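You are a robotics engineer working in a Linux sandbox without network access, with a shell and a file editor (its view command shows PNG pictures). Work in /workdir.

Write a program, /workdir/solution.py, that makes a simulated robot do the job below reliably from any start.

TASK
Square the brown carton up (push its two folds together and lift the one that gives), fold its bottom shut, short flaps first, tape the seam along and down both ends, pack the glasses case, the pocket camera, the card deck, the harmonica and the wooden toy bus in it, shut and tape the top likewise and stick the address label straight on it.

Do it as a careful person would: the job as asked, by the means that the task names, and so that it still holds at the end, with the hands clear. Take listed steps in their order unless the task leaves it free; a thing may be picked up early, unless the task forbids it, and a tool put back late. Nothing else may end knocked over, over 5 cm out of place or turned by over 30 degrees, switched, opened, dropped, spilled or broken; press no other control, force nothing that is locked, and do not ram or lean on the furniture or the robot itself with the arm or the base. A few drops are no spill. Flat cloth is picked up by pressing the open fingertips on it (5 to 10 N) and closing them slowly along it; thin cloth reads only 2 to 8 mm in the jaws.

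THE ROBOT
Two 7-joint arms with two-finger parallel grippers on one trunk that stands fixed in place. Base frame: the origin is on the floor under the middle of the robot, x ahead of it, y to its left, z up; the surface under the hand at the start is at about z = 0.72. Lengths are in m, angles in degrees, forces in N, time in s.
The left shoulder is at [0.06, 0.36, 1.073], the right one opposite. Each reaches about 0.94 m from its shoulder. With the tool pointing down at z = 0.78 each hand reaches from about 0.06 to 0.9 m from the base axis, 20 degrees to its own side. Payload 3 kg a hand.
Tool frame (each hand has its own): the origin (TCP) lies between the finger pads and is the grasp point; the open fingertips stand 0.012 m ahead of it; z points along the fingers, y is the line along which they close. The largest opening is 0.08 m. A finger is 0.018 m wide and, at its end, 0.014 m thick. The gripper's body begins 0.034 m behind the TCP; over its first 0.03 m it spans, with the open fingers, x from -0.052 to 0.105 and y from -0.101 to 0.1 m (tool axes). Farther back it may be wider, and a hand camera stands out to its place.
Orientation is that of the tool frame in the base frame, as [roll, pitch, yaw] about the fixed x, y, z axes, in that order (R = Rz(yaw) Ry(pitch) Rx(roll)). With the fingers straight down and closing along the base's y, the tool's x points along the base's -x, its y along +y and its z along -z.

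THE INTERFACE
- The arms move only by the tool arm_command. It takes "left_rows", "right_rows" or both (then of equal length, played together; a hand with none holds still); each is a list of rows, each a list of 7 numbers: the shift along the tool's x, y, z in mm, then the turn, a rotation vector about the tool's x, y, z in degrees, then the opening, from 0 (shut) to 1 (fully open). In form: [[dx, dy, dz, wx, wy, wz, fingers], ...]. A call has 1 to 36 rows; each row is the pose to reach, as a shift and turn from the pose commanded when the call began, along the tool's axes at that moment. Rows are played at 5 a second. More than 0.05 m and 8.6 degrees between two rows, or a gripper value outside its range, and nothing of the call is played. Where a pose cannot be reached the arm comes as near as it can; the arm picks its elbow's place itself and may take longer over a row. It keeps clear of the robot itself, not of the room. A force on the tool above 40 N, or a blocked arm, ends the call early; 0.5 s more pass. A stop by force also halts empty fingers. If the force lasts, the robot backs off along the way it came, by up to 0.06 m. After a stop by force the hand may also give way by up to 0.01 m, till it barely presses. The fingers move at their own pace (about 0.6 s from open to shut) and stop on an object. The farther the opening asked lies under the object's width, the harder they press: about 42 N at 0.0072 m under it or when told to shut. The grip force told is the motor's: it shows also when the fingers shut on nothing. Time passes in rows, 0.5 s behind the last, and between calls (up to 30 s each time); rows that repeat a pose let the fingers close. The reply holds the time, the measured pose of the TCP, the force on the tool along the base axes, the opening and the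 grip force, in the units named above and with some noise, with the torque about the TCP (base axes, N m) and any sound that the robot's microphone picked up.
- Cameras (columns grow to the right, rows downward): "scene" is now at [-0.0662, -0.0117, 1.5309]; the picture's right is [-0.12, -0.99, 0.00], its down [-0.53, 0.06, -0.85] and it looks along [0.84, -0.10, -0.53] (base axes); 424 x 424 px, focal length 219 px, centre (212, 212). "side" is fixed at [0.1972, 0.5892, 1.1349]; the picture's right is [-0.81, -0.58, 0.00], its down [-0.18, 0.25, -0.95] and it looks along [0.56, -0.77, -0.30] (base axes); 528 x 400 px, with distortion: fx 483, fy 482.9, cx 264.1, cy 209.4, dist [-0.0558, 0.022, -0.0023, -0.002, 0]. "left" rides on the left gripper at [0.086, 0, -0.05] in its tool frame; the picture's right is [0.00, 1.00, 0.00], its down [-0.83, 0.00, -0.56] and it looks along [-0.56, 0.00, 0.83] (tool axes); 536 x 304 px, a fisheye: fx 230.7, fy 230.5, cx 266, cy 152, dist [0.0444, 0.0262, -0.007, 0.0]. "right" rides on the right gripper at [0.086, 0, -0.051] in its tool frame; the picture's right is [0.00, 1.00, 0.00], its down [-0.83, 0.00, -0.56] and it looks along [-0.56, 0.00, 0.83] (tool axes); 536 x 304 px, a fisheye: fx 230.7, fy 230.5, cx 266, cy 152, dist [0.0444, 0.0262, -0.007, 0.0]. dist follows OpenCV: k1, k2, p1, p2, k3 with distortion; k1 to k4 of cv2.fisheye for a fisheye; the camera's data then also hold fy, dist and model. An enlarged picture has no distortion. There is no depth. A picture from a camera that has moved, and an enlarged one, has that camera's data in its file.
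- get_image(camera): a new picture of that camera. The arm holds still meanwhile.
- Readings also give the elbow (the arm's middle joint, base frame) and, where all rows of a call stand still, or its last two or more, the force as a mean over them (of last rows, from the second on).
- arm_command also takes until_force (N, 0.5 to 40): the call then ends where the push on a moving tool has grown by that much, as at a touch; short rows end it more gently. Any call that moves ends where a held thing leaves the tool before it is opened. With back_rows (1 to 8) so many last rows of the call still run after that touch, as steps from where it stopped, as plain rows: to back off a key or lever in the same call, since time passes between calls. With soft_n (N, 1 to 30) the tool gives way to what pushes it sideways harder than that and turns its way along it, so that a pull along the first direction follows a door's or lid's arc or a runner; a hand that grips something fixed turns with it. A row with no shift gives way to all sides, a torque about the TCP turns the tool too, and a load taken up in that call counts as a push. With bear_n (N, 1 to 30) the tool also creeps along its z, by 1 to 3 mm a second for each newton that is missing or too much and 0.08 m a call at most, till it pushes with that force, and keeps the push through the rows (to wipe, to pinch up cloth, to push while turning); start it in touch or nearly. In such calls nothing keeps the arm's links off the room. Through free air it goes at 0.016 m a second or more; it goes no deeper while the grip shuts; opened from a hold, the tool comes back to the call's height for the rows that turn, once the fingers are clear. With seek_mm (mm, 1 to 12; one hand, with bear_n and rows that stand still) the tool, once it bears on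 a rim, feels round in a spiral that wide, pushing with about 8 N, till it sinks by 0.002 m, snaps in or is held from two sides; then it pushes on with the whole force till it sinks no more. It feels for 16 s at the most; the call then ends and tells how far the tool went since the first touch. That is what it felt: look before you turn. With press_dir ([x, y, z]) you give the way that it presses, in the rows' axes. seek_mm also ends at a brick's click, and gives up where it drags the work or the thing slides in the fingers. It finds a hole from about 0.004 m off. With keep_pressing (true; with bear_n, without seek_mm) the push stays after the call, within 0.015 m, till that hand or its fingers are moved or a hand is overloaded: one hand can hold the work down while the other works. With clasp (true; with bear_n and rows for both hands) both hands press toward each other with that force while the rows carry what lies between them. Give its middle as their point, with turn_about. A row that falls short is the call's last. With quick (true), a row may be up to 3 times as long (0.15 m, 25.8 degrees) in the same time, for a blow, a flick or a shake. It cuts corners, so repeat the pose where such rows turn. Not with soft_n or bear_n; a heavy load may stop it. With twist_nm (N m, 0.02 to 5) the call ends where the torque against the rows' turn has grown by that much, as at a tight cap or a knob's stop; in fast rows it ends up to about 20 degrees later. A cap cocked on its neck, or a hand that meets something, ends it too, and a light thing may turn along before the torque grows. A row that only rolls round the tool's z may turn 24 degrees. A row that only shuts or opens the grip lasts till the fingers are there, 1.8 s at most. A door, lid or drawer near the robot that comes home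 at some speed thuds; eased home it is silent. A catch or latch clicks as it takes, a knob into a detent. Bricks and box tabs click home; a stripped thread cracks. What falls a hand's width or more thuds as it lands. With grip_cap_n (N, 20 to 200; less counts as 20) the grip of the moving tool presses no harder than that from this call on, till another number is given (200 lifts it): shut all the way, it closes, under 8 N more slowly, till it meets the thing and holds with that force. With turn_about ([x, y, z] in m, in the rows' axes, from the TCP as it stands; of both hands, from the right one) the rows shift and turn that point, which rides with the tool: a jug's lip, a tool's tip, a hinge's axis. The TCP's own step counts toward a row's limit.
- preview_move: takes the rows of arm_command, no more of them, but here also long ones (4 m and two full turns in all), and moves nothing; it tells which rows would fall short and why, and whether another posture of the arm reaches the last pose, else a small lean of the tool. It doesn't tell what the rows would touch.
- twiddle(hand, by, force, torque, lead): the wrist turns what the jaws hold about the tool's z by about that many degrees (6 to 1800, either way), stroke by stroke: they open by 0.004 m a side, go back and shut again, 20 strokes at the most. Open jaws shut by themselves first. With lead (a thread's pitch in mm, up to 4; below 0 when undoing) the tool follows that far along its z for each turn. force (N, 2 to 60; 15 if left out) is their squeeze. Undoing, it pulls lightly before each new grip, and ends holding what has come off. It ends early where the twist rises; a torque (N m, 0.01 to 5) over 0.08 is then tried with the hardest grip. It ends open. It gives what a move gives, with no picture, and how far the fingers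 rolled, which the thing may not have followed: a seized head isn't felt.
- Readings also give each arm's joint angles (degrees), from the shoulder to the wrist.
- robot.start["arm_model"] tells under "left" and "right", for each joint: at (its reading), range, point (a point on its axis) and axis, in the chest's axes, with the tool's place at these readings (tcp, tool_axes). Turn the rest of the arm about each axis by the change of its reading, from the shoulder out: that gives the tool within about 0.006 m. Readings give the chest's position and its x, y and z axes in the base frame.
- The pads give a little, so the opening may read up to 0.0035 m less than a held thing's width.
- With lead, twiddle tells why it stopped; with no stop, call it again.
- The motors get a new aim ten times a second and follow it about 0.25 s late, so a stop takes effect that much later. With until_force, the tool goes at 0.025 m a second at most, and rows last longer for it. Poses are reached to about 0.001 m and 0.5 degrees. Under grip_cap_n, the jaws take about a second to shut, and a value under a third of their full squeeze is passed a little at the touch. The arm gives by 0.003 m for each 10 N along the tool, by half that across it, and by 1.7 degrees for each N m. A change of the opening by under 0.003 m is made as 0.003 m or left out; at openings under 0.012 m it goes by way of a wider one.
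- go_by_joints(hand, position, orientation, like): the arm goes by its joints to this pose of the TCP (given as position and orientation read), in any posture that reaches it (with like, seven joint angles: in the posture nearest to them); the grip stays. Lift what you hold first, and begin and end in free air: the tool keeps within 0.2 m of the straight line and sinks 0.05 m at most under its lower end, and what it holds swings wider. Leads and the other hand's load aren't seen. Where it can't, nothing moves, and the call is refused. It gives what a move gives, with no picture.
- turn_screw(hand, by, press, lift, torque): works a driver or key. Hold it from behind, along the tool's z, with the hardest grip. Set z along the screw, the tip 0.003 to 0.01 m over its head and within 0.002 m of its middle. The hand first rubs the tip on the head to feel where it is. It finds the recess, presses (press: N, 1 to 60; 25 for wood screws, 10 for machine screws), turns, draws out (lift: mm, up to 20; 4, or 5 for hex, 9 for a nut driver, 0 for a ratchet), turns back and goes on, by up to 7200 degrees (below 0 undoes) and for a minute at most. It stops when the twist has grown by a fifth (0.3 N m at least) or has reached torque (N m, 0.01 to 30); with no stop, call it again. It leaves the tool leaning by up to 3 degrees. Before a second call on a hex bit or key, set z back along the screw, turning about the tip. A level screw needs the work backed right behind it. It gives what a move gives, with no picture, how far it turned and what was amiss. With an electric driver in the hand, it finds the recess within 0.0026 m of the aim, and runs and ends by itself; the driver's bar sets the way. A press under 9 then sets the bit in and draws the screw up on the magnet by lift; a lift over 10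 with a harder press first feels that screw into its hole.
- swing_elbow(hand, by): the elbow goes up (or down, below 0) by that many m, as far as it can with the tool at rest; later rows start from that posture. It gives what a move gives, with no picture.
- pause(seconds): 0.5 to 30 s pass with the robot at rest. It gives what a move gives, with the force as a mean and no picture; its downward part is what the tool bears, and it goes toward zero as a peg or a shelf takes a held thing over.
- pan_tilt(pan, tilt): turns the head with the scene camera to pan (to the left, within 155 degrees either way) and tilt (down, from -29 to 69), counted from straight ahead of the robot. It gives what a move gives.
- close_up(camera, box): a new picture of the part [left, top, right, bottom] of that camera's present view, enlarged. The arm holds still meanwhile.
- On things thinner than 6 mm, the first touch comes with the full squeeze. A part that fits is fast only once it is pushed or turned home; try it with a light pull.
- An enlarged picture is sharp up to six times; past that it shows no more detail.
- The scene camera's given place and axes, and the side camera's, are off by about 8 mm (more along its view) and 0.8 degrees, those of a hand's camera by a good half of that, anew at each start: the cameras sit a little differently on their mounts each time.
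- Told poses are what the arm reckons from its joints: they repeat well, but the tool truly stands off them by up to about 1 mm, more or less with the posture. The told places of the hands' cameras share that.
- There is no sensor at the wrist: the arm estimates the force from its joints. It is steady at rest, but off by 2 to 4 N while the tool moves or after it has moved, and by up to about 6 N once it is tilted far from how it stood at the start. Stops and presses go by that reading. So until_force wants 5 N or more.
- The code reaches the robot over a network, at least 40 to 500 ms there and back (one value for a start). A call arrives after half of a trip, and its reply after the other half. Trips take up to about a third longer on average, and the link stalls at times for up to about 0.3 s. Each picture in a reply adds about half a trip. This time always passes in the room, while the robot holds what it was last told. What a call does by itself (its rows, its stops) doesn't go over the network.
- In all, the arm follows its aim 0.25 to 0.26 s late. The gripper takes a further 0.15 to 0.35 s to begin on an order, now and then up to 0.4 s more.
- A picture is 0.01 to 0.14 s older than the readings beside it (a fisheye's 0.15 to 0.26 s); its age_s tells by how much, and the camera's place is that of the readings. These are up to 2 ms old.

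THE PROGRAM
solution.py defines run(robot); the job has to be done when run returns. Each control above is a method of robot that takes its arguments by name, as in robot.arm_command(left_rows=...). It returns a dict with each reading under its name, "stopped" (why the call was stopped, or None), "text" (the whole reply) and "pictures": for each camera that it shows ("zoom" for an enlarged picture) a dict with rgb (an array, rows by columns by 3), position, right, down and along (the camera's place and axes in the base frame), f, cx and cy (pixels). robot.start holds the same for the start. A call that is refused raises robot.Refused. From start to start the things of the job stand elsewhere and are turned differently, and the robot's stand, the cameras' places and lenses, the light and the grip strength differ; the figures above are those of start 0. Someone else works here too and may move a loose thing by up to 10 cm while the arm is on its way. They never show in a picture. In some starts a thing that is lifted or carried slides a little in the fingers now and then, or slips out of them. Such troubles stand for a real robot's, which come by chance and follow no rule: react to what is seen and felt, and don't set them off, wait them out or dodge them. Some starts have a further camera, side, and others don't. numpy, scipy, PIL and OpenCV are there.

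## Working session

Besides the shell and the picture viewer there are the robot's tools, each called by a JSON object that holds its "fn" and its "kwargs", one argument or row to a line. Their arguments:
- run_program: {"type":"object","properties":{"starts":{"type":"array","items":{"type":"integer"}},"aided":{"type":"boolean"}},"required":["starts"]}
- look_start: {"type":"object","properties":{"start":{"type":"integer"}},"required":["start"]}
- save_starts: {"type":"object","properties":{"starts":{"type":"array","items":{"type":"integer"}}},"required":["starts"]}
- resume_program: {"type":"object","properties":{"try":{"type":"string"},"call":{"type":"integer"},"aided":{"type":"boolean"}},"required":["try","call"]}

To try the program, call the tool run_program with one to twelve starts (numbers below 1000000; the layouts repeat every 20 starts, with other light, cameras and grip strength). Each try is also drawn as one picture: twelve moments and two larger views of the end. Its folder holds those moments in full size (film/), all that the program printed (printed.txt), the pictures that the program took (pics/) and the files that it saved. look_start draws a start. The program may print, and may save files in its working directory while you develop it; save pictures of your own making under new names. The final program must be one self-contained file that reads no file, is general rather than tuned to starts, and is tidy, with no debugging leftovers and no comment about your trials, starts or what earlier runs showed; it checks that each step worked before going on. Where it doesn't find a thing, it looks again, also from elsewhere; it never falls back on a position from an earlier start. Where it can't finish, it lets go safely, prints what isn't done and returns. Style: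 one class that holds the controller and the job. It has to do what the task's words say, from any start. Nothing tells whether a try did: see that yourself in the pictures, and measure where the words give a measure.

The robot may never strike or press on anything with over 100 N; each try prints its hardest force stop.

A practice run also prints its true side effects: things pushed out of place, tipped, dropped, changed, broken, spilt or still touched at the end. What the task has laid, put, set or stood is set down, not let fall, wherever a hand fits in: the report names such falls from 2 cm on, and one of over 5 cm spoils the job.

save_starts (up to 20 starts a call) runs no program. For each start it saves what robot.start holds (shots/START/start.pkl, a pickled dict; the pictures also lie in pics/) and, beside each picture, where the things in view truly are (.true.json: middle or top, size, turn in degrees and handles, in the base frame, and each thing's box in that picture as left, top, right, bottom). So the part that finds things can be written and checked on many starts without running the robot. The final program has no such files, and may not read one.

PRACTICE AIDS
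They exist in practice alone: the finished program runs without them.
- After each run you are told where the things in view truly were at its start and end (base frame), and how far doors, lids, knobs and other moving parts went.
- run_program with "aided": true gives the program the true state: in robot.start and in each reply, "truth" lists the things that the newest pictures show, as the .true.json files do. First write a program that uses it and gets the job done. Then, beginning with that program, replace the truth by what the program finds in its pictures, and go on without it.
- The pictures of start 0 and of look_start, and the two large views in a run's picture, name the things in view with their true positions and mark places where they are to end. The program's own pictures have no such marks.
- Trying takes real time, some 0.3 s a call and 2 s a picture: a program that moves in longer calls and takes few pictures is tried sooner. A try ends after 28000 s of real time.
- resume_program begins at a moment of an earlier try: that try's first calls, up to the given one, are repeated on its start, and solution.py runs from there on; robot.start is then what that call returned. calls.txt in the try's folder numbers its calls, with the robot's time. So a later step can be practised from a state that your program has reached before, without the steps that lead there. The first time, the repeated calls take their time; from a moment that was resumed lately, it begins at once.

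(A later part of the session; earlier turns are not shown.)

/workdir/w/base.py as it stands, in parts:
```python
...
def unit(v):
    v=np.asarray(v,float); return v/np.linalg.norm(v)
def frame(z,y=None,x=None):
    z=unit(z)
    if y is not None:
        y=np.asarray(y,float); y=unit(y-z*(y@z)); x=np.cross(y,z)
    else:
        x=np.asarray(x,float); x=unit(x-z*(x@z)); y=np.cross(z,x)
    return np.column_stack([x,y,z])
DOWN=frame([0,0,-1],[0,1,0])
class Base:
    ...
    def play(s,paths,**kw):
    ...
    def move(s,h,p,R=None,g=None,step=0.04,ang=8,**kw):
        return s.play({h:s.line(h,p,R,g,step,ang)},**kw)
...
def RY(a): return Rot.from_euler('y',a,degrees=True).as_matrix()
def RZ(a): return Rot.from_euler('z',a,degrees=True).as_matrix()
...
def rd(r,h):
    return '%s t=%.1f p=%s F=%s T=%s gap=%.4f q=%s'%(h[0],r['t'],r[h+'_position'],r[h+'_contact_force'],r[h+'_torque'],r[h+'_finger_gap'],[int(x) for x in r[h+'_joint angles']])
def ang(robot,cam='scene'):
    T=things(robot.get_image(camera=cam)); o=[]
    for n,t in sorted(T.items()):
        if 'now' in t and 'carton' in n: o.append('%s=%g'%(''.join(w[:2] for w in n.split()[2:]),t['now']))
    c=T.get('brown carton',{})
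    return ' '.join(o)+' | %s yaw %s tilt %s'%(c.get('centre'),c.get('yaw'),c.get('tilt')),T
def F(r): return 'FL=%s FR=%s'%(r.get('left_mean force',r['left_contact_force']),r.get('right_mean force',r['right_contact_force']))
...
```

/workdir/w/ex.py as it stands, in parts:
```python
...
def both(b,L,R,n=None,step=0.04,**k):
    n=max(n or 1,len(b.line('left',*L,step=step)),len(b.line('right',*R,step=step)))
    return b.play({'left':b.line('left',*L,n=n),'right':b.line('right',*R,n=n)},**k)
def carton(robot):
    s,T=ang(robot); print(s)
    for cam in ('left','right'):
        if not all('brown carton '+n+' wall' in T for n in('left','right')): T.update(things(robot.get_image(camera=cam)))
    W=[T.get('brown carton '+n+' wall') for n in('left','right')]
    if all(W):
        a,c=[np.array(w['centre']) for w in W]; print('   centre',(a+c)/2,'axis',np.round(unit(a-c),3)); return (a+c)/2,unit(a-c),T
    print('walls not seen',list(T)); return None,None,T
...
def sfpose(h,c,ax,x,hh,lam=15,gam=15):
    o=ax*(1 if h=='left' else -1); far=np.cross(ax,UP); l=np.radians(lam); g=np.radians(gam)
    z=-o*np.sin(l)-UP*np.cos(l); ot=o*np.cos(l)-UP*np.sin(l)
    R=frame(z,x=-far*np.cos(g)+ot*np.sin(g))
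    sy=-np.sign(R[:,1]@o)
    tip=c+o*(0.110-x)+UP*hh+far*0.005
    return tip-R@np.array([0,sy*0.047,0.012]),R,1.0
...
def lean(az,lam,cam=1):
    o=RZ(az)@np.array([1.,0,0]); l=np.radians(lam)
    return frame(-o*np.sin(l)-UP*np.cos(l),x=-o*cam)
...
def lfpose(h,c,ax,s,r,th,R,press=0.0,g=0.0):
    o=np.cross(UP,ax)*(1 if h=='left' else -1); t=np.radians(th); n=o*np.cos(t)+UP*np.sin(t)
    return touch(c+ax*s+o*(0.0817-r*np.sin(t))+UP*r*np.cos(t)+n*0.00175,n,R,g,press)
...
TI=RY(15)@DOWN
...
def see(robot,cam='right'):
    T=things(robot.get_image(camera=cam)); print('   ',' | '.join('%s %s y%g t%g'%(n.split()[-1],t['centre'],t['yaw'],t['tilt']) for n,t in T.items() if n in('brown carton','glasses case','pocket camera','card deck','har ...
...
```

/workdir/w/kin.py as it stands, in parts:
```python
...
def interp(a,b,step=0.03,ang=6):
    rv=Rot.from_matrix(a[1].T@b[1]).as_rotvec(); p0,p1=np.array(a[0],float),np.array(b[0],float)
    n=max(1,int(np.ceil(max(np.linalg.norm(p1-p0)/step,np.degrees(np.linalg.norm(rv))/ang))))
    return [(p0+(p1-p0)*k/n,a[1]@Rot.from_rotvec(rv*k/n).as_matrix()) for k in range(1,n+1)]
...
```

{"fn": "resume_program", "kwargs": {
  "try": "051_start1",
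  "call": 186,
  "aided": true
}}

```text
start 1: the program ran to its end; ended at 544 s after 113 calls; force stops 0; side effects: none; picture: runs/053_start1/film.png
truly, at the start (base frame, m): brown carton middle [0.705, -0.11, 0.731], turned -90.0 degrees; glasses case middle [0.87, 0.12, 0.746], turned -90.0 degrees; brown carton inside top [0.66, -0.11, 0.812], turned -90.0 degrees; pocket camera middle [0.77, 0.195, 0.743], turned -90.0 degrees; card deck middle [0.77, 0.074, 0.738], turned -90.0 degrees; harmonica middle [0.66, 0.12, 0.739], turned -90.0 degrees; wooden toy bus middle [0.695, -0.465, 0.746], turned -90.0 degrees; address label middle [0.825, -0.475, 0.804], turned -90.0 degrees; brown carton back bottom flap middle [0.614, -0.27, 0.74], turned to 0.0 degrees (shut 90.0, open 0.0); brown carton front bottom flap middle [0.614, -0.11, 0.731], turned to 0.0 degrees (shut 90.0, open 0.0); brown carton left bottom flap middle [0.618, -0.08, 0.737], turned to 0.0 degrees (shut 90.0, open 0.0); brown carton back wall middle [0.705, -0.27, 0.74], turned to 178.0 degrees (shut 90.0, open 0.0); brown carton left wall middle [0.705, -0.08, 0.737], turned to 2.0 degrees (shut 90.0, open 0.0); green work board middle [0.735, -0.21, 0.724], turned -90.0 degrees; brown carton back top flap middle [0.796, -0.27, 0.74], turned to 0.0 degrees (shut 90.0, open 0.0); brown carton left top flap middle [0.792, -0.08, 0.737], turned to 0.0 degrees (shut 90.0, open 0.0)
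truly, at the end (base frame, m): brown carton middle [0.603, -0.22, 0.781], turned 92.0 degrees; glasses case middle [0.69, -0.302, 0.753], turned 0.0 degrees; pocket camera middle [0.681, -0.138, 0.75], turned 0.0 degrees; card deck middle [0.684, -0.219, 0.744], turned 2.0 degrees; harmonica middle [0.683, -0.22, 0.797], turned 1.0 degrees; wooden toy bus middle [0.685, -0.226, 0.77], turned -178.0 degrees; address label middle [0.825, -0.475, 0.804], turned -90.0 degrees; brown carton front top flap middle [0.58, -0.221, 0.866], turned to -34.3 degrees (shut 90.0, open 0.0); brown carton right top flap middle [0.681, -0.109, 0.869], turned to 0.5 degrees (shut 90.0, open 0.0); brown carton back top flap middle [0.79, -0.22, 0.865], turned to -36.1 degrees (shut 90.0, open 0.0); brown carton left top flap middle [0.688, -0.332, 0.869], turned to -0.3 degrees (shut 90.0, open 0.0); brown carton back wall middle [0.766, -0.221, 0.781], turned to 88.0 degrees (shut 90.0, open 0.0); brown carton right wall middle [0.681, -0.109, 0.781], turned to 92.0 degrees (shut 90.0, open 0.0); brown carton left wall middle [0.688, -0.332, 0.781], turned to 92.0 degrees (shut 90.0, open 0.0); brown carton front bottom flap middle [0.643, -0.219, 0.731], turned to 90.1 degrees (shut 90.0, open 0.0); brown carton back bottom flap middle [0.726, -0.222, 0.731], turned to 90.1 degrees (shut 90.0, open 0.0)
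truly, parts that move: brown carton back bottom flap turns from 90 (shut) to 0 (open) degrees: 0 at the start, 0 to 90.2 on the way, 90.1 at the end; brown carton front bottom flap turns from 90 (shut) to 0 (open) degrees: 0 at the start, 0 to 90.2 on the way, 90.1 at the end; brown carton left bottom flap turns from 90 (shut) to 0 (open) degrees: 0 at the start, 0 to 89.9 on the way, 89.8 at the end; brown carton back wall turns from 90 (shut) to 0 (open) degrees: 178 at the start, 88 to 178 on the way, 88 at the end; brown carton left wall turns from 90 (shut) to 0 (open) degrees: 2 at the start, 2 to 92 on the way, 92 at the end; brown carton back top flap turns from 90 (shut) to 0 (open) degrees: 0 at the start, -36.2 to 0 on the way, -36.1 at the end; brown carton left top flap turns from 90 (shut) to 0 (open) degrees: 0 at the start, -0.3 to 0 on the way, -0.3 at the end; brown carton front top flap turns from 90 (shut) to 0 (open) degrees: -36.1 at the start, -36.1 to -34.3 on the way, -34.3 at the end
9] y-90 t0 | bus [0.695, -0.465, 0.746] y-90 t0
NOTE stopped in row 4 (right hand): the held thing left the tool; the commanded pose is now the measured one
grab card deck F=[0.6, -0.5, 2.3] T=[-0.1, 0.14, 0.25] 0.0569 0.0371 stopped in row 4 (right hand): the held thing left the tool; the commanded pose is now the measured one
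    carton [0.602, -0.222, 0.781] y92 t90 | case [0.69, -0.301, 0.753] y0 t0 | deck [0.588, 0.089, 0.738] y-90 t0 | harmonica [0.66, 0.12, 0.739] y-90 t0 | bus [0.695, -0.465, 0.746] y-90 t0
grab card deck F=[-0.4, -1.1, 1.9] T=[-0.06, 0.03, 0.11] 0.0566 0.0566 None
in F=[0.0, -1.1, 1.3] T=[-0.01, 0.0, 0.08]
low F=[1.1, -2.2, 0.4] T=[0.15, 0.2, 0.13]
down r t=478.5 p=[0.6833, -0.2198, 0.7582] F=[1.8, -1.1, 2.1] T=[0.03, 0.21, 0.2] gap=0.0566 q=[19, 49, -8, 89, 11, 56, 3]
    carton [0.602, -0.222, 0.781] y92 t90 | case [0.69, -0.303, 0.753] y0 t0 | camera [0.68, -0.139, 0.75] y0 t0 | deck [0.683, -0.221, 0.744] y2 t3 | harmonica [0.66, 0.12, 0.739] y-90 t0 | bus [0.695, -0.465, 0.746] y-90 t0
    carton [0.602, -0.222, 0.781] y92 t90 | case [0.69, -0.303, 0.753] y0 t0 | deck [0.683, -0.221, 0.744] y2 t3 | harmonica [0.66, 0.12, 0.739] y-90 t0 | bus [0.695, -0.465, 0.746] y-90 t0
NOTE the right forearm leant on something, up to 9 N
grab wooden toy bus F=[-0.3, -1.6, 5.5] T=[0.07, 0.23, 0.1] 0.032 0.032 None
in F=[-0.4, -0.1, 1.6] T=[-0.01, -0.07, 0.09]
low F=[-1.1, -1.6, 1.1] T=[0.14, 0.07, 0.1]
down r t=507.9 p=[0.6835, -0.2236, 0.7882] F=[-0.8, -0.8, 1.2] T=[0.08, -0.18, 0.17] gap=0.0320 q=[23, 46, -13, 90, 11, 58, 4]
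    carton [0.603, -0.22, 0.781] y92 t90 | case [0.69, -0.302, 0.753] y0 t0 | camera [0.681, -0.138, 0.75] y0 t0 | deck [0.684, -0.219, 0.744] y2 t3 | harmonica [0.66, 0.12, 0.739] y-90 t0 | bus [0.685, -0.226, 0.77] y-178 t3
    carton [0.603, -0.22, 0.781] y92 t90 | case [0.69, -0.302, 0.753] y0 t0 | deck [0.684, -0.219, 0.744] y2 t3 | harmonica [0.66, 0.12, 0.739] y-90 t0 | bus [0.685, -0.226, 0.77] y-178 t3
grab harmonica F=[0.5, -0.7, 0.4] T=[-0.07, 0.18, 0.18] 0.0265 0.0265 None
in F=[0.1, -2.2, 2.1] T=[0.13, -0.02, 0.09]
low F=[-0.8, -1.0, 0.0] T=[0.07, -0.09, -0.05]
down r t=537.8 p=[0.6833, -0.2188, 0.8102] F=[0.5, -1.8, 1.8] T=[0.17, 0.06, 0.09] gap=0.0265 q=[20, 43, -9, 91, 10, 60, 3]
    carton [0.603, -0.22, 0.781] y92 t90 | case [0.69, -0.302, 0.753] y0 t0 | camera [0.681, -0.138, 0.75] y0 t0 | deck [0.684, -0.219, 0.744] y2 t3 | harmonica [0.683, -0.22, 0.797] y1 t3 | bus [0.685, -0.226, 0.77] y-178 t3
```

```bash
cd /workdir
tail -1 runs/053_start1/calls.txt; head -c 1500 runs/053_start1/printed.txt; sed -n '/^def run/,$p' runs/044_start1/solution.py
cat >> w/ex.py <<'EOF'
def sfang(th,r=0.045):
    t=np.radians(th); return r*np.sin(t),r*np.cos(t)
def shorts2(b,robot,c,ax,K2,hold):
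    P=lambda x,hh:(sfpose('left',c,ax,x,hh),sfpose('right',c,ax,x,hh))
    both(b,*P(-0.04,0.12)); both(b,*P(-0.025,0.058))
    K=[(-0.012,0.056),(0.002,0.055),(0.017,0.05),(0.028,0.04),(0.034,0.028),(0.038,0.014),(0.038,0.002),(0.038,-0.008)]
    K=[P(*[np.interp(t,range(8),[k[j] for k in K]) for j in(0,1)]) for t in np.arange(0,7.1,0.5)]
    b.play({'left':[k[0] for k in K],'right':[k[1] for k in K]}); print(F(robot.pause(seconds=0.6)),ang(robot)[0])
    for k in K2: both(b,*P(*k),step=0.004); print(k,F(robot.pause(seconds=0.6)),ang(robot)[0])
    for s in hold: print(F(robot.pause(seconds=s)))
    both(b,*P(0.03,0.11),step=0.03); print(ang(robot)[0]); robot.pause(seconds=10); print(ang(robot)[0])
EOF
cat w/base.py w/ex.py > solution.py; cat >> solution.py <<'EOF'
def run(robot):
    b=Base(robot); c=np.array([0.6845,-0.2205,0.828]); ax=RZ(92)@np.array([1.,0,0])
    b.move('right',[0.64,-0.42,1.02],DOWN,1.0); b.move('left',[0.62,0.1,1.02],DOWN,1.0)
    shorts2(b,robot,c,ax,[(0.037,-0.022),(0.035,-0.027),(0.034,-0.030)],[30])
    see(robot,'scene')
EOF
```

```text
299 543.7 s arm_command
[0.867      0.132      0.75775198]
l t=361.5 p=[0.8688, 0.1346, 0.7618] F=[-2.5, 1.0, 7.8] T=[0.62, 0.05, 0.05] gap=0.0800 q=[0, 73, 23, 61, 38, 20, 76]
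    carton [0.602, -0.219, 0.781] y92 t90 | case [0.87, 0.12, 0.746] y-90 t0 | camera [0.68, -0.136, 0.75] y0 t0 | deck [0.77, 0.074, 0.738] y-90 t0 | harmonica [0.66, 0.12, 0.739] y-90 t0 | bus [0.695, -0.465, 0.746] y-90 t0
l t=364.7 p=[0.8696, 0.134, 0.7626] F=[1.8, 1.6, 6.7] T=[0.23, -0.24, -0.57] gap=0.0616 q=[0, 73, 23, 60, 38, 20, 75]
    carton [0.602, -0.219, 0.781] y92 t90 | case [0.874, 0.117, 0.746] y-82 t0 | camera [0.68, -0.136, 0.75] y0 t0 | deck [0.77, 0.074, 0.738] y-90 t0 | harmonica [0.66, 0.12, 0.739] y-90 t0 | bus [0.695, -0.465, 0.746] y-90 t0
l t=366.7 p=[0.8683, 0.1338, 0.8182] F=[-0.4, -0.2, -1.2] T=[0.11, -0.24, -0.24] gap=0.0562 q=[0, 65, 22, 67, 39, 21, 78]
    carton [0.602, -0.219, 0.781] y92 t90 | case [0.877, 0.117, 0.794] y-69 t11 | camera [0.68, -0.136, 0.75] y0 t0 | deck [0.77, 0.074, 0.738] y-90 t0 | harmonica [0.66, 0.12, 0.739] y-90 t0 | bus [0.695, -0.465, 0.746] y-90 t0
l t=369.0 p=[0.587, 0.102, 0.8173] F=[-0.5, -0.7, -0.3] T=[0.32, -0.03, -0.13] gap=0.0562 q=[-32, 47, 55, 126, 51, 7, 41]
    carton [0.602, -0.219, 0.781] y92 t90 | case [0.588, 0.081, 0.746] y-96 t0 | deck [0.77, 0.074, 0.738] y-90 t0 | harmonica [0.66, 0.12, 0.739] y-90 t0 | bus [0.695, -0.465, 0.746] y-90 t0
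grab glasses case F=[0.5, -0.6, 2.5] T=[-0.09, 0.18, 0.19] 0.0538 0.0538 None
in F=[0.0, -1.7, 1.4] T=[-0.01, def run(robot):
    b=Base(robot)
    c,n,T=carton(robot)
    yaw(b,robot,c*[1,1,0],np.degrees(np.arctan2(n[1],n[0]))-90,np.array([0.705,-0.168,0]),68)
    b.move('right',[0.72,-0.30,1.05],RZ(90)@DOWN,0.0)
    c,n,T=carton(robot); c[2]=0.911; n=unit([-n[0],-n[1],0])
    longs(b,robot,c,n); print(rd(b.last,'left'))
    b.move('left',b.P['left']-UP*0.002)
    c,n,T=carton(robot); c[2]=0.9128; psi=np.degrees(np.arctan2(n[1],n[0]))%360
    ax=RZ(psi-180)@np.array([1.,0,0]); lat=np.cross(UP,ax)
    getgun(b,robot)
    b.move('right',*gunpose(c+[0,-0.15,0],psi,-0.13,0.06,-25)); b.move('right',*gunpose(c,psi,-0.14,0.03,0))
    def go(*K,step=0.006):
        gunpath(b,c,psi,[go.k,*K],step); go.k=K[-1]; print(K[-1],FR(b.last),b.last['right_finger_gap'])
    go.k=(-0.14,0.03,0)
    go((-0.133,-0.05,10),step=0.015); print(rd(b.last,'right'))
    go((-0.121,-0.05,10),step=0.003); go((-0.121,-0.005,10)); go((-0.119,0.004,10),(-0.114,0.009,5),(-0.105,0.0095,0)); go((-0.01,0.0095,-10))
    print(ang(robot,'side')[0])
    b.move('left',b.P['left']+UP*0.025); RL=lean(psi-180+95,50); print(ang(robot,'side')[0],FR(b.last))
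    b.move('left',*touch(c+lat*0.055+UP*0.02,UP,RL,0.9)); r=b.move('left',*touch(c+lat*0.055,UP,RL,0.9,0.005),step=0.005); print(FR(r,'left'))
    print(ang(robot,'side')[0],FR(b.last))
    go((0.03,0.009,-15)); go((0.07,0.009,-20)); go((0.108,0.008,-35)); go((0.113,0.008,-55)); go((0.122,0.007,-62),(0.128,0,-66),(0.128,-0.008,-68),(0.119,-0.010,-68))
    go((0.119,-0.03,-68)); go((0.119,-0.05,-68)); print(rd(b.last,'right'))
    go((0.135,-0.05,-68)); snap(robot,'side',c+[-0.11,0.03,-0.04],0.18)
    go((0.135,0.03,-55),step=0.02); go((0.13,0.09,-35),step=0.02)
    b.move('right',*gunpose(c+[0,-0.15,0],psi,0.08,0.09,-35)); print(rd(b.last,'right'))
    b.move('left',b.P['left']+[0,0.03,0.05]); b.move('left',[0.55,0.25,1.05],DOWN)
    b.move('right',[0.66,-0.6,1.0],TG); snap(robot,'scene',c+[0,0,-0.03],0.3); carton(robot)
    b.move('right',PG+[0,0,0.03],step=0.02); r=b.move('right',PG+[0,0,0.001],step=0.004); print(rd(r,'right'))
    b.play({'right':[(b.P['right'],TG,0.7)]*4}); b.move('right',PG+[-0.02,0,0.12]); b.move('right',[0.6,-0.4,1.05],DOWN)
    print(snap(robot,'right').get('red tape gun'))
```

{"fn": "resume_program", "kwargs": {
  "try": "053_start1",
  "call": 299,
  "aided": true
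}}

```text
start 1: the program ran to its end; ended at 606 s after 22 calls; force stops 0; side effects: none; picture: runs/054_start1/film.png
truly, at the start (base frame, m): brown carton middle [0.705, -0.11, 0.731], turned -90.0 degrees; glasses case middle [0.87, 0.12, 0.746], turned -90.0 degrees; brown carton inside top [0.66, -0.11, 0.812], turned -90.0 degrees; pocket camera middle [0.77, 0.195, 0.743], turned -90.0 degrees; card deck middle [0.77, 0.074, 0.738], turned -90.0 degrees; harmonica middle [0.66, 0.12, 0.739], turned -90.0 degrees; wooden toy bus middle [0.695, -0.465, 0.746], turned -90.0 degrees; address label middle [0.825, -0.475, 0.804], turned -90.0 degrees; brown carton back bottom flap middle [0.614, -0.27, 0.74], turned to 0.0 degrees (shut 90.0, open 0.0); brown carton front bottom flap middle [0.614, -0.11, 0.731], turned to 0.0 degrees (shut 90.0, open 0.0); brown carton left bottom flap middle [0.618, -0.08, 0.737], turned to 0.0 degrees (shut 90.0, open 0.0); brown carton back wall middle [0.705, -0.27, 0.74], turned to 178.0 degrees (shut 90.0, open 0.0); brown carton left wall middle [0.705, -0.08, 0.737], turned to 2.0 degrees (shut 90.0, open 0.0); green work board middle [0.735, -0.21, 0.724], turned -90.0 degrees; brown carton back top flap middle [0.796, -0.27, 0.74], turned to 0.0 degrees (shut 90.0, open 0.0); brown carton left top flap middle [0.792, -0.08, 0.737], turned to 0.0 degrees (shut 90.0, open 0.0)
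truly, at the end (base frame, m): brown carton middle [0.602, -0.221, 0.781], turned 92.0 degrees; glasses case middle [0.691, -0.303, 0.753], turned -1.0 degrees; pocket camera middle [0.68, -0.139, 0.75], turned 0.0 degrees; harmonica middle [0.684, -0.218, 0.795], turned 1.0 degrees; address label middle [0.825, -0.475, 0.804], turned -90.0 degrees; brown carton left top flap middle [0.688, -0.293, 0.834], turned to 81.6 degrees (shut 90.0, open 0.0); brown carton right top flap middle [0.68, -0.15, 0.831], turned to 85.8 degrees (shut 90.0, open 0.0); brown carton right wall middle [0.681, -0.109, 0.781], turned to 92.0 degrees (shut 90.0, open 0.0); brown carton left wall middle [0.687, -0.333, 0.781], turned to 92.0 degrees (shut 90.0, open 0.0); brown carton back top flap middle [0.79, -0.221, 0.865], turned to -36.1 degrees (shut 90.0, open 0.0); brown carton front top flap middle [0.578, -0.222, 0.865], turned to -36.0 degrees (shut 90.0, open 0.0); brown carton back wall middle [0.766, -0.221, 0.781], turned to 88.0 degrees (shut 90.0, open 0.0); brown carton right bottom flap middle [0.68, -0.15, 0.734], turned to 89.7 degrees (shut 90.0, open 0.0); green work board middle [0.735, -0.21, 0.724], turned -90.0 degrees; brown carton front bottom flap middle [0.643, -0.219, 0.731], turned to 90.0 degrees (shut 90.0, open 0.0); label feeder middle [0.851, -0.475, 0.766], turned -90.0 degrees
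truly, parts that move: brown carton back bottom flap turns from 90 (shut) to 0 (open) degrees: 0 at the start, 0 to 90.2 on the way, 90 at the end; brown carton front bottom flap turns from 90 (shut) to 0 (open) degrees: 0 at the start, 0 to 90.2 on the way, 90 at the end; brown carton left bottom flap turns from 90 (shut) to 0 (open) degrees: 0 at the start, 0 to 89.9 on the way, 89.7 at the end; brown carton back wall turns from 90 (shut) to 0 (open) degrees: 178 at the start, 88 to 178 on the way, 88 at the end; brown carton left wall turns from 90 (shut) to 0 (open) degrees: 2 at the start, 2 to 92 on the way, 92 at the end; brown carton back top flap turns from 90 (shut) to 0 (open) degrees: 0 at the start, -36.2 to 0 on the way, -36.1 at the end; brown carton left top flap turns from 90 (shut) to 0 (open) degrees: 0 at the start, -0.2 to 134.7 on the way, 81.6 at the end; brown carton front top flap turns from 90 (shut) to 0 (open) degrees: -36.1 at the start, -36.1 to -36 on the way, -36 at the end
FL=[0.4, -1.24, 8.32] FR=[1.11, 1.33, 7.18] babofl=90 batofl=-36.1 bawa=88 frbofl=90 lebofl=89.8 letofl=105.7 lewa=92 ribofl=89.8 ritofl=109.4 riwa=92 | [0.602, -0.221, 0.781] yaw 92.0 tilt 90
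(0.037, -0.022) FL=[0.29, -0.37, 6.67] FR=[-0.18, -0.57, 7.5] babofl=90 batofl=-36.1 bawa=88 frbofl=90 lebofl=89.8 letofl=127.8 lewa=92 ribofl=89.8 ritofl=131 riwa=92 | [0.602, -0.221, 0.781] yaw 92.0 tilt 90
(0.035, -0.027) FL=[0.21, -1.64, 4.36] FR=[0.27, 0.72, 6.52] babofl=90 batofl=-36.1 bawa=88 frbofl=90 lebofl=89.7 letofl=134.6 lewa=92 ribofl=89.7 ritofl=138.1 riwa=92 | [0.602, -0.221, 0.781] yaw 92.0 tilt 90
(0.034, -0.03) FL=[0.41, -2.43, 5.76] FR=[-0.86, 1.59, 9.99] babofl=90 batofl=-36.1 bawa=88 frbofl=90 lebofl=89.7 letofl=134.6 lewa=92 ribofl=89.7 ritofl=141.1 riwa=92 | [0.602, -0.221, 0.781] yaw 92.0 tilt 90
FL=[0.28, -2.51, 5.68] FR=[-0.62, 1.62, 9.82]
babofl=90 batofl=-36.1 bawa=88 frtofl=-36 lebofl=89.7 letofl=81.6 lewa=92 ribofl=89.7 ritofl=85.8 riwa=92 | [0.602, -0.221, 0.781] yaw 92.0 tilt 90
babofl=90 batofl=-36.1 bawa=88 frtofl=-36 lebofl=89.7 letofl=81.6 lewa=92 ribofl=89.7 ritofl=85.8 riwa=92 | [0.602, -0.221, 0.781] yaw 92.0 tilt 90
    carton [0.602, -0.221, 0.781] y92 t90 | case [0.691, -0.303, 0.753] y-1 t0 | camera [0.68, -0.139, 0.75] y0 t0 | harmonica [0.684, -0.218, 0.795] y1 t0
```

```bash
cd /workdir
tail -1 runs/054_start1/calls.txt
cat >> w/ex.py <<'EOF'
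def drag(b,robot,c,az0,c2,az1,th=30,r=0.058):
    def pin(az,g,cc,out=0.0):
        o=RZ(az)@np.array([1.,0,0]); t=np.radians(th); up=o*np.sin(t)+UP*np.cos(t)
        return cc+o*0.0817+up*(r+out),frame(-up,x=np.cross(o,UP)*-1),g
    b.move('right',*pin(az0,0.5,c,0.10)); b.move('right',*pin(az0,0.5,c),step=0.02); b.play({'right':[pin(az0,0.0,c)]*6},grip_cap_n=20); print(rd(b.last,'right'))
    for j in range(3):
        b.play({'right':[pin(az0+(az1-az0)*k/18,0.0,c+(c2-c)*k/18) for k in range(6*j+1,6*j+7)]}); print(rd(b.last,'right'))
    b.play({'right':[pin(az1,0.4,c2)]*4}); b.move('right',*pin(az1,0.4,c2,0.06))
def longs2(b,robot,c,ax,t0=-36):
    a0=np.degrees(np.arctan2(ax[1],ax[0])); RL=lean(a0+135,45); RR=lean(a0-65,48,-1)
    P=lambda th,pr=0.0:(lfpose('left',c,ax,-0.055,0.06,th,RL,pr),lfpose('right',c,ax,-0.025,0.045,th,RR,pr))
    L,R=P(t0,-0.035); both(b,(L[0]+UP*0.12,RL,0.0),(R[0]+UP*0.12,RR,0.0)); both(b,L,R); print(ang(robot)[0])
    K=[P(th,np.interp(th,[t0,0,30,80,90],[-0.01,0,0.002,0.002,0.004])) for th in range(t0,1,6)]
    b.play({'left':[k[0] for k in K],'right':[k[1] for k in K]}); print(F(robot.pause(seconds=0.6)),ang(robot)[0])
    for A in (range(5,21,5),range(25,46,5),range(50,91,5)):
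        K=[P(th,np.interp(th,[0,30,80,90],[0,0.002,0.002,0.004])) for th in A]
        b.play({'left':[k[0] for k in K],'right':[k[1] for k in K]}); print(F(robot.pause(seconds=0.6)),ang(robot)[0])
    b.play({'left':[lfpose('left',c,ax,-0.055-0.004*k,0.06+0.0043*k,90,RL,0.004,0.125*k) for k in range(1,6)]}); print(F(robot.pause(seconds=0.6)),ang(robot)[0])
    b.move('right',b.P['right']+[0,-0.03,0.05]); b.move('left',b.P['left']-UP*0.003); print(F(robot.pause(seconds=0.6)),ang(robot)[0])
EOF
cat w/base.py w/ex.py > solution.py; cat >> solution.py <<'EOF'
def run(robot):
    b=Base(robot); c=np.array([0.684,-0.221,0.832])
    print((RZ(-90)@DOWN).round(2))
    b.move('left',[0.6,0.25,1.05],DOWN,1.0); b.move('right',[0.62,-0.3,1.03],RZ(-45)@DOWN)
    drag(b,robot,c,182,np.array([0.70,-0.17,0.832]),253)
    b.move('right',[0.72,-0.30,1.05],RZ(90)@DOWN,0.0)
    c,n,T=carton(robot); c[2]=0.832; n=unit([n[0],n[1],0])*np.sign(n[0])
    longs2(b,robot,c,n); print(rd(b.last,'left')); carton(robot)
EOF
python - <<'EOF'
import numpy as np
exec(open('/workdir/w/base.py').read())
UP=np.array([0,0,1.]);o=np.array([-1.,0,0]); print(frame(-UP,x=np.cross(o,UP)*-1).round(2)); print((RZ(-90)@DOWN).round(2))
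EOF
```

```text
321 605.8 s get_image
[[ 0. -1. -0.]
 [-1.  0. -0.]
 [ 0.  0. -1.]]
[[-0.  1.  0.]
 [ 1.  0.  0.]
 [ 0.  0. -1.]]
```

```bash
cd /workdir; sed -i 's/x=np.cross(o,UP)\*-1/x=np.cross(o,UP)/' w/ex.py solution.py; sed -i '/print((RZ(-90)@DOWN).round(2))/d' solution.py
```

```text
(no output)
```

{"fn": "resume_program", "kwargs": {
  "try": "054_start1",
  "call": 321,
  "aided": true
}}

```text
start 1: the program crashed; ended at 621 s after 6 calls; force stops 0; side effects: parcel front top is still touched; picture: runs/055_start1/film.png
truly, at the start (base frame, m): brown carton middle [0.705, -0.11, 0.731], turned -90.0 degrees; glasses case middle [0.87, 0.12, 0.746], turned -90.0 degrees; brown carton inside top [0.66, -0.11, 0.812], turned -90.0 degrees; pocket camera middle [0.77, 0.195, 0.743], turned -90.0 degrees; card deck middle [0.77, 0.074, 0.738], turned -90.0 degrees; harmonica middle [0.66, 0.12, 0.739], turned -90.0 degrees; wooden toy bus middle [0.695, -0.465, 0.746], turned -90.0 degrees; address label middle [0.825, -0.475, 0.804], turned -90.0 degrees; brown carton back bottom flap middle [0.614, -0.27, 0.74], turned to 0.0 degrees (shut 90.0, open 0.0); brown carton front bottom flap middle [0.614, -0.11, 0.731], turned to 0.0 degrees (shut 90.0, open 0.0); brown carton left bottom flap middle [0.618, -0.08, 0.737], turned to 0.0 degrees (shut 90.0, open 0.0); brown carton back wall middle [0.705, -0.27, 0.74], turned to 178.0 degrees (shut 90.0, open 0.0); brown carton left wall middle [0.705, -0.08, 0.737], turned to 2.0 degrees (shut 90.0, open 0.0); green work board middle [0.735, -0.21, 0.724], turned -90.0 degrees; brown carton back top flap middle [0.796, -0.27, 0.74], turned to 0.0 degrees (shut 90.0, open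 0.0); brown carton left top flap middle [0.792, -0.08, 0.737], turned to 0.0 degrees (shut 90.0, open 0.0)
truly, at the end (base frame, m): brown carton middle [0.607, -0.23, 0.781], turned 101.0 degrees; glasses case middle [0.708, -0.297, 0.753], turned 9.0 degrees; harmonica middle [0.688, -0.215, 0.795], turned 10.0 degrees; wooden toy bus middle [0.689, -0.221, 0.768], turned -171.0 degrees; address label middle [0.825, -0.475, 0.804], turned -90.0 degrees; brown carton front top flap middle [0.587, -0.234, 0.867], turned to -31.1 degrees (shut 90.0, open 0.0); brown carton right top flap middle [0.673, -0.148, 0.831], turned to 85.7 degrees (shut 90.0, open 0.0); brown carton left top flap middle [0.703, -0.288, 0.834], turned to 81.6 degrees (shut 90.0, open 0.0); brown carton left wall middle [0.71, -0.327, 0.781], turned to 92.0 degrees (shut 90.0, open 0.0); brown carton right wall middle [0.667, -0.108, 0.781], turned to 92.0 degrees (shut 90.0, open 0.0); brown carton left bottom flap middle [0.703, -0.287, 0.734], turned to 89.7 degrees (shut 90.0, open 0.0); brown carton back wall middle [0.769, -0.205, 0.781], turned to 88.0 degrees (shut 90.0, open 0.0); brown carton back top flap middle [0.792, -0.2, 0.865], turned to -36.1 degrees (shut 90.0, open 0.0); green work board middle [0.735, -0.21, 0.724], turned -90.0 degrees; label feeder middle [0.851, -0.475, 0.766], turned -90.0 degrees; small soap dish middle [0.785, 0.43, 0.732], turned -90.0 degrees
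truly, parts that move: brown carton back bottom flap turns from 90 (shut) to 0 (open) degrees: 0 at the start, 0 to 90.1 on the way, 90 at the end; brown carton front bottom flap turns from 90 (shut) to 0 (open) degrees: 0 at the start, 0 to 90.1 on the way, 90 at the end; brown carton left bottom flap turns from 90 (shut) to 0 (open) degrees: 0 at the start, 0 to 89.8 on the way, 89.7 at the end; brown carton back wall turns from 90 (shut) to 0 (open) degrees: 178 at the start, 88 to 178 on the way, 88 at the end; brown carton left wall turns from 90 (shut) to 0 (open) degrees: 2 at the start, 2 to 92 on the way, 92 at the end; brown carton back top flap turns from 90 (shut) to 0 (open) degrees: 0 at the start, -36.1 to 0 on the way, -36.1 at the end; brown carton left top flap turns from 90 (shut) to 0 (open) degrees: 0 at the start, -0.2 to 134.7 on the way, 81.6 at the end; brown carton front top flap turns from 90 (shut) to 0 (open) degrees: -36.1 at the start, -36.1 to -30.5 on the way, -31.1 at the end
r t=619.2 p=[0.5725, -0.2255, 0.8823] F=[0.3, -0.1, -0.3] T=[-0.16, 0.0, -0.09] gap=0.0035 q=[-127, -17, 141, 148, -13, -11, 119]
NOTE right hand out of reach, approached as far as the arm can: row 4 (row 4: joint 3, 7 at its end (1 is at the shoulder); short by 0.005 m and 3.0 degrees)
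STOP r t=621.1 p=[0.5782, -0.2399, 0.8822] F=[0.5, 0.7, 2.2] T=[0.11, 0.14, -0.26] gap=0.0035 q=[-157, -15, 162, 146, -33, -14, 118]
```

```bash
cd /workdir
cat >> w/ex.py <<'EOF'
def drag(b,robot,c,az0,c2,az1,t0=36,r=0.064):
    def pin(az,g,cc,th=0,up=0.0):
        o=RZ(az)@np.array([1.,0,0]); t=np.radians(th)
        return cc+o*(0.0817+r*np.sin(t))+UP*(r*np.cos(t)+up),frame(-UP,x=np.cross(o,UP)),g
    b.move('right',*pin(az0,0.7,c,t0,0.08)); b.move('right',*pin(az0,0.7,c,t0),step=0.02)
    b.play({'right':[pin(az0,0.35*(1-k/8),c,t0*(1-k/8)) for k in range(9)]+[pin(az0,0.0,c)]*4},grip_cap_n=20); print(rd(b.last,'right')); carton(robot)
    for j in range(3):
        b.play({'right':[pin(az0+(az1-az0)*k/18,0.0,c+(c2-c)*k/18) for k in range(6*j+1,6*j+7)]}); print(rd(b.last,'right'))
    carton(robot)
    b.play({'right':[pin(az1,0.2,c2)]*3+[pin(az1,0.2+0.06*k,c2,t0*k/6) for k in range(1,7)]}); b.move('right',*pin(az1,0.56,c2,t0,0.06))
EOF
cat w/base.py w/ex.py > solution.py; cat >> solution.py <<'EOF'
def run(robot):
    b=Base(robot); c=np.array([0.684,-0.221,0.832])
    b.move('left',[0.6,0.25,1.05],DOWN,1.0); b.move('right',[0.62,-0.3,1.03],RZ(-45)@DOWN)
    drag(b,robot,c,182,np.array([0.70,-0.17,0.832]),253)
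    b.move('right',[0.72,-0.30,1.05],RZ(90)@DOWN,0.0)
    c,n,T=carton(robot); c[2]=0.832; n=unit([n[0],n[1],0])*np.sign(n[0])
    longs2(b,robot,c,n); print(rd(b.last,'left')); carton(robot)
EOF
```

```text
(no output)
```

{"fn": "resume_program", "kwargs": {
  "try": "054_start1",
  "call": 321,
  "aided": true
}}

```text
start 1: the program ran to its end; ended at 658 s after 37 calls; force stops 0; side effects: parcel back top is still touched; parcel front top is still touched; picture: runs/056_start1/film.png
truly, at the start (base frame, m): brown carton middle [0.705, -0.11, 0.731], turned -90.0 degrees; glasses case middle [0.87, 0.12, 0.746], turned -90.0 degrees; brown carton inside top [0.66, -0.11, 0.812], turned -90.0 degrees; pocket camera middle [0.77, 0.195, 0.743], turned -90.0 degrees; card deck middle [0.77, 0.074, 0.738], turned -90.0 degrees; harmonica middle [0.66, 0.12, 0.739], turned -90.0 degrees; wooden toy bus middle [0.695, -0.465, 0.746], turned -90.0 degrees; address label middle [0.825, -0.475, 0.804], turned -90.0 degrees; brown carton back bottom flap middle [0.614, -0.27, 0.74], turned to 0.0 degrees (shut 90.0, open 0.0); brown carton front bottom flap middle [0.614, -0.11, 0.731], turned to 0.0 degrees (shut 90.0, open 0.0); brown carton left bottom flap middle [0.618, -0.08, 0.737], turned to 0.0 degrees (shut 90.0, open 0.0); brown carton back wall middle [0.705, -0.27, 0.74], turned to 178.0 degrees (shut 90.0, open 0.0); brown carton left wall middle [0.705, -0.08, 0.737], turned to 2.0 degrees (shut 90.0, open 0.0); green work board middle [0.735, -0.21, 0.724], turned -90.0 degrees; brown carton back top flap middle [0.796, -0.27, 0.74], turned to 0.0 degrees (shut 90.0, open 0.0); brown carton left top flap middle [0.792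, -0.08, 0.737], turned to 0.0 degrees (shut 90.0, open 0.0)
truly, at the end (base frame, m): brown carton middle [0.68, -0.253, 0.781], turned 164.0 degrees; glasses case middle [0.784, -0.194, 0.753], turned 73.0 degrees; harmonica middle [0.702, -0.173, 0.795], turned 74.0 degrees; address label middle [0.825, -0.475, 0.804], turned -90.0 degrees; brown carton right top flap middle [0.635, -0.155, 0.828], turned to 90.0 degrees (shut 90.0, open 0.0); brown carton front top flap middle [0.691, -0.214, 0.832], turned to 90.3 degrees (shut 90.0, open 0.0); brown carton right wall middle [0.596, -0.144, 0.781], turned to 90.4 degrees (shut 90.0, open 0.0); brown carton back top flap middle [0.716, -0.135, 0.832], turned to 90.2 degrees (shut 90.0, open 0.0); brown carton back wall middle [0.727, -0.096, 0.781], turned to 89.6 degrees (shut 90.0, open 0.0); brown carton left top flap middle [0.772, -0.194, 0.828], turned to 90.0 degrees (shut 90.0, open 0.0); brown carton front bottom flap middle [0.691, -0.214, 0.731], turned to 90.0 degrees (shut 90.0, open 0.0); green work board middle [0.735, -0.21, 0.724], turned -90.0 degrees; brown carton left wall middle [0.811, -0.205, 0.781], turned to 90.4 degrees (shut 90.0, open 0.0); brown carton left bottom flap middle [0.772, -0.194, 0.734], turned to 89.7 degrees (shut 90.0, open 0.0); label feeder middle [0.851, -0.475, 0.766], turned -90.0 degrees; red tape gun middle [0.73, -0.603, 0.758], turned 0.0 degrees
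truly, parts that move: brown carton back bottom flap turns from 90 (shut) to 0 (open) degrees: 0 at the start, 0 to 0 on the way, 0 at the end; brown carton front bottom flap turns from 90 (shut) to 0 (open) degrees: 0 at the start, 0 to 90 on the way, 90 at the end; brown carton left bottom flap turns from 90 (shut) to 0 (open) degrees: 0 at the start, 0 to 89.7 on the way, 89.7 at the end; brown carton back wall turns from 90 (shut) to 0 (open) degrees: 178 at the start, 88 to 178 on the way, 89.6 at the end; brown carton left wall turns from 90 (shut) to 0 (open) degrees: 2 at the start, 2 to 92 on the way, 90.4 at the end; brown carton back top flap turns from 90 (shut) to 0 (open) degrees: 0 at the start, -36.1 to 90.2 on the way, 90.2 at the end; brown carton left top flap turns from 90 (shut) to 0 (open) degrees: 0 at the start, 0 to 90 on the way, 90 at the end; brown carton right top flap turns from 90 (shut) to 0 (open) degrees: 85.8 at the start, 85.6 to 90 on the way, 90 at the end
  centre [ 0.683 -0.221  0.781] axis [ 0.036 -0.999  0.   ]
r t=620.4 p=[0.6161, -0.239, 0.896] F=[0.5, 0.0, 0.7] T=[0.21, -0.01, -0.33] gap=0.0035 q=[25, 18, -12, 123, 6, 38, 72]
r t=622.2 p=[0.6417, -0.2485, 0.8962] F=[0.3, -0.1, 0.9] T=[0.19, -0.08, -0.29] gap=0.0035 q=[19, 21, -9, 118, 5, 41, 48]
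r t=624.0 p=[0.676, -0.2482, 0.896] F=[-1.0, -1.1, 1.1] T=[-0.08, -0.19, -0.24] gap=0.0035 q=[15, 25, -5, 110, 3, 44, 25]
batofl=-36.1 bawa=88 frbofl=90 frtofl=-0.9 lebofl=89.7 letofl=81.5 lewa=92 ribofl=89.7 ritofl=85.6 riwa=92 | [0.673, -0.247, 0.781] yaw 161.0 tilt 90
   centre [ 0.703 -0.17   0.781] axis [ 0.944 -0.33   0.   ]
batofl=-36.1 bawa=88 frbofl=90 frtofl=-21.1 lebofl=89.7 letofl=81.5 lewa=92 ritofl=85.6 riwa=92 | [0.673, -0.246, 0.781] yaw 161.0 tilt 90
   centre [ 0.703 -0.17   0.781] axis [ 0.944 -0.33   0.   ]
batofl=-36.1 bawa=88 frbofl=90 frtofl=-21.1 lebofl=89.7 letofl=81.5 lewa=92 ribofl=89.7 ritofl=85.6 riwa=92 | [0.673, -0.246, 0.781] yaw 161.0 tilt 90
FL=[0.79, 3.4, -2.3] FR=[0.33, -5.3, -0.81] batofl=-2.4 bawa=88 frbofl=90 frtofl=0.1 lebofl=89.7 letofl=81.5 lewa=92 ribofl=89.7 ritofl=85.6 riwa=92 | [0.673, -0.247, 0.781] yaw 161.0 tilt 90
FL=[0.71, 8.63, -0.07] FR=[1.28, -6.85, -0.78] batofl=10.7 bawa=88.9 frbofl=90 frtofl=25.4 lebofl=89.7 letofl=82 lewa=91.1 ribofl=89.7 ritofl=86.4 riwa=91.1 | [0.675, -0.254, 0.781] yaw 162.0 tilt 89
FL=[1.24, 21.28, 7.99] FR=[-7.78, -25.36, 9.03] batofl=38 bawa=89.6 frbofl=90 frtofl=43.7 lebofl=89.7 letofl=86.6 lewa=90.4 ribofl=89.7 ritofl=87.1 riwa=90.4 | [0.68, -0.253, 0.781] yaw 164.0 tilt 90
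FL=[1.16, 4.8, 8.09] FR=[1.19, -2.4, 6.64] batofl=90.2 bawa=89.6 frbofl=90 frtofl=90.2 lebofl=89.7 letofl=89.9 lewa=90.4 ribofl=89.7 ritofl=89.9 riwa=90.4 | [0.68, -0.253, 0.781] yaw 164.0 tilt 90
FL=[2.47, 2.72, 5.62] FR=[1.68, -3.15, 6.75] batofl=89.9 bawa=89.6 frbofl=90 frtofl=90.3 lebofl=89.7 letofl=90 lewa=90.4 ribofl=89.7 ritofl=90 riwa=90.4 | [0.68, -0.253, 0.781] yaw 164.0 tilt 90
FL=[2.17, 0.68, 10.37] FR=[1.4, -1.16, 0.72] batofl=90.2 bawa=89.6 frbofl=90 frtofl=90.3 lebofl=89.7 letofl=90 lewa=90.4 ribofl=89.7 ritofl=90 riwa=90.4 | [0.68, -0.253, 0.781] yaw 164.0 tilt 90
l t=656.4 p=[0.6299, -0.1375, 0.8488] F=[2.2, 0.9, 10.3] T=[0.3, -0.13, -0.36] gap=0.0503 q=[14, 51, 36, 97, 48, -4, 94]
batofl=90.2 bawa=89.6 frbofl=90 frtofl=90.3 lebofl=89.7 letofl=90 lewa=90.4 ribofl=89.7 ritofl=90 riwa=90.4 | [0.68, -0.253, 0.781] yaw 164.0 tilt 90
   centre [ 0.7035 -0.1745  0.781 ] axis [ 0.962 -0.273  0.   ]
```

```bash
cd /workdir
cat runs/056_start1/calls.txt | tail -28 | head -14
cat w/base.py w/ex.py > solution.py; cat >> solution.py <<'EOF'
def run(robot):
    b=Base(robot); b.g['right']=0
    c,n,T=carton(robot); c[2]=0.832; ax=unit([n[0],n[1],0])*np.sign(n[0]); t0=-36
    a0=np.degrees(np.arctan2(ax[1],ax[0])); RL=lean(a0+135,45); RR=lean(a0-65,48,-1)
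    P=lambda th,pr=0.0:(lfpose('left',c,ax,-0.045,0.068,th,RL,pr),lfpose('right',c,ax,-0.035,np.interp(th,[50,90],[0.068,0.045]),th,RR,pr))
    L,R=P(t0,-0.025); both(b,(L[0]+UP*0.12,RL,0.0),(R[0]+UP*0.12,RR,0.0)); both(b,L,R)
    K=[P(th,np.interp(th,[t0,0,30,80,90],[-0.01,0,0.002,0.002,0.004])) for th in range(t0,13,6)]
    b.play({'left':[k[0] for k in K],'right':[k[1] for k in K]})
    for th in list(range(18,67,6))+[72,78,84,90]:
        both(b,*P(th,0.002),n=2); s=ang(robot)[0]; print(th,F(b.last),' '.join(w for w in s.split() if 'tofl' in w),s[-36:])
EOF
```

```text
331 624.1 s get_image
332 627.0 s arm_command
333 628.0 s arm_command
334 631.4 s arm_command
335 631.5 s get_image
336 635.6 s arm_command
337 637.5 s arm_command
338 637.6 s get_image
339 639.7 s arm_command
340 640.9 s pause
341 641.0 s get_image
342 642.5 s arm_command
343 643.6 s pause
344 643.8 s get_image
```

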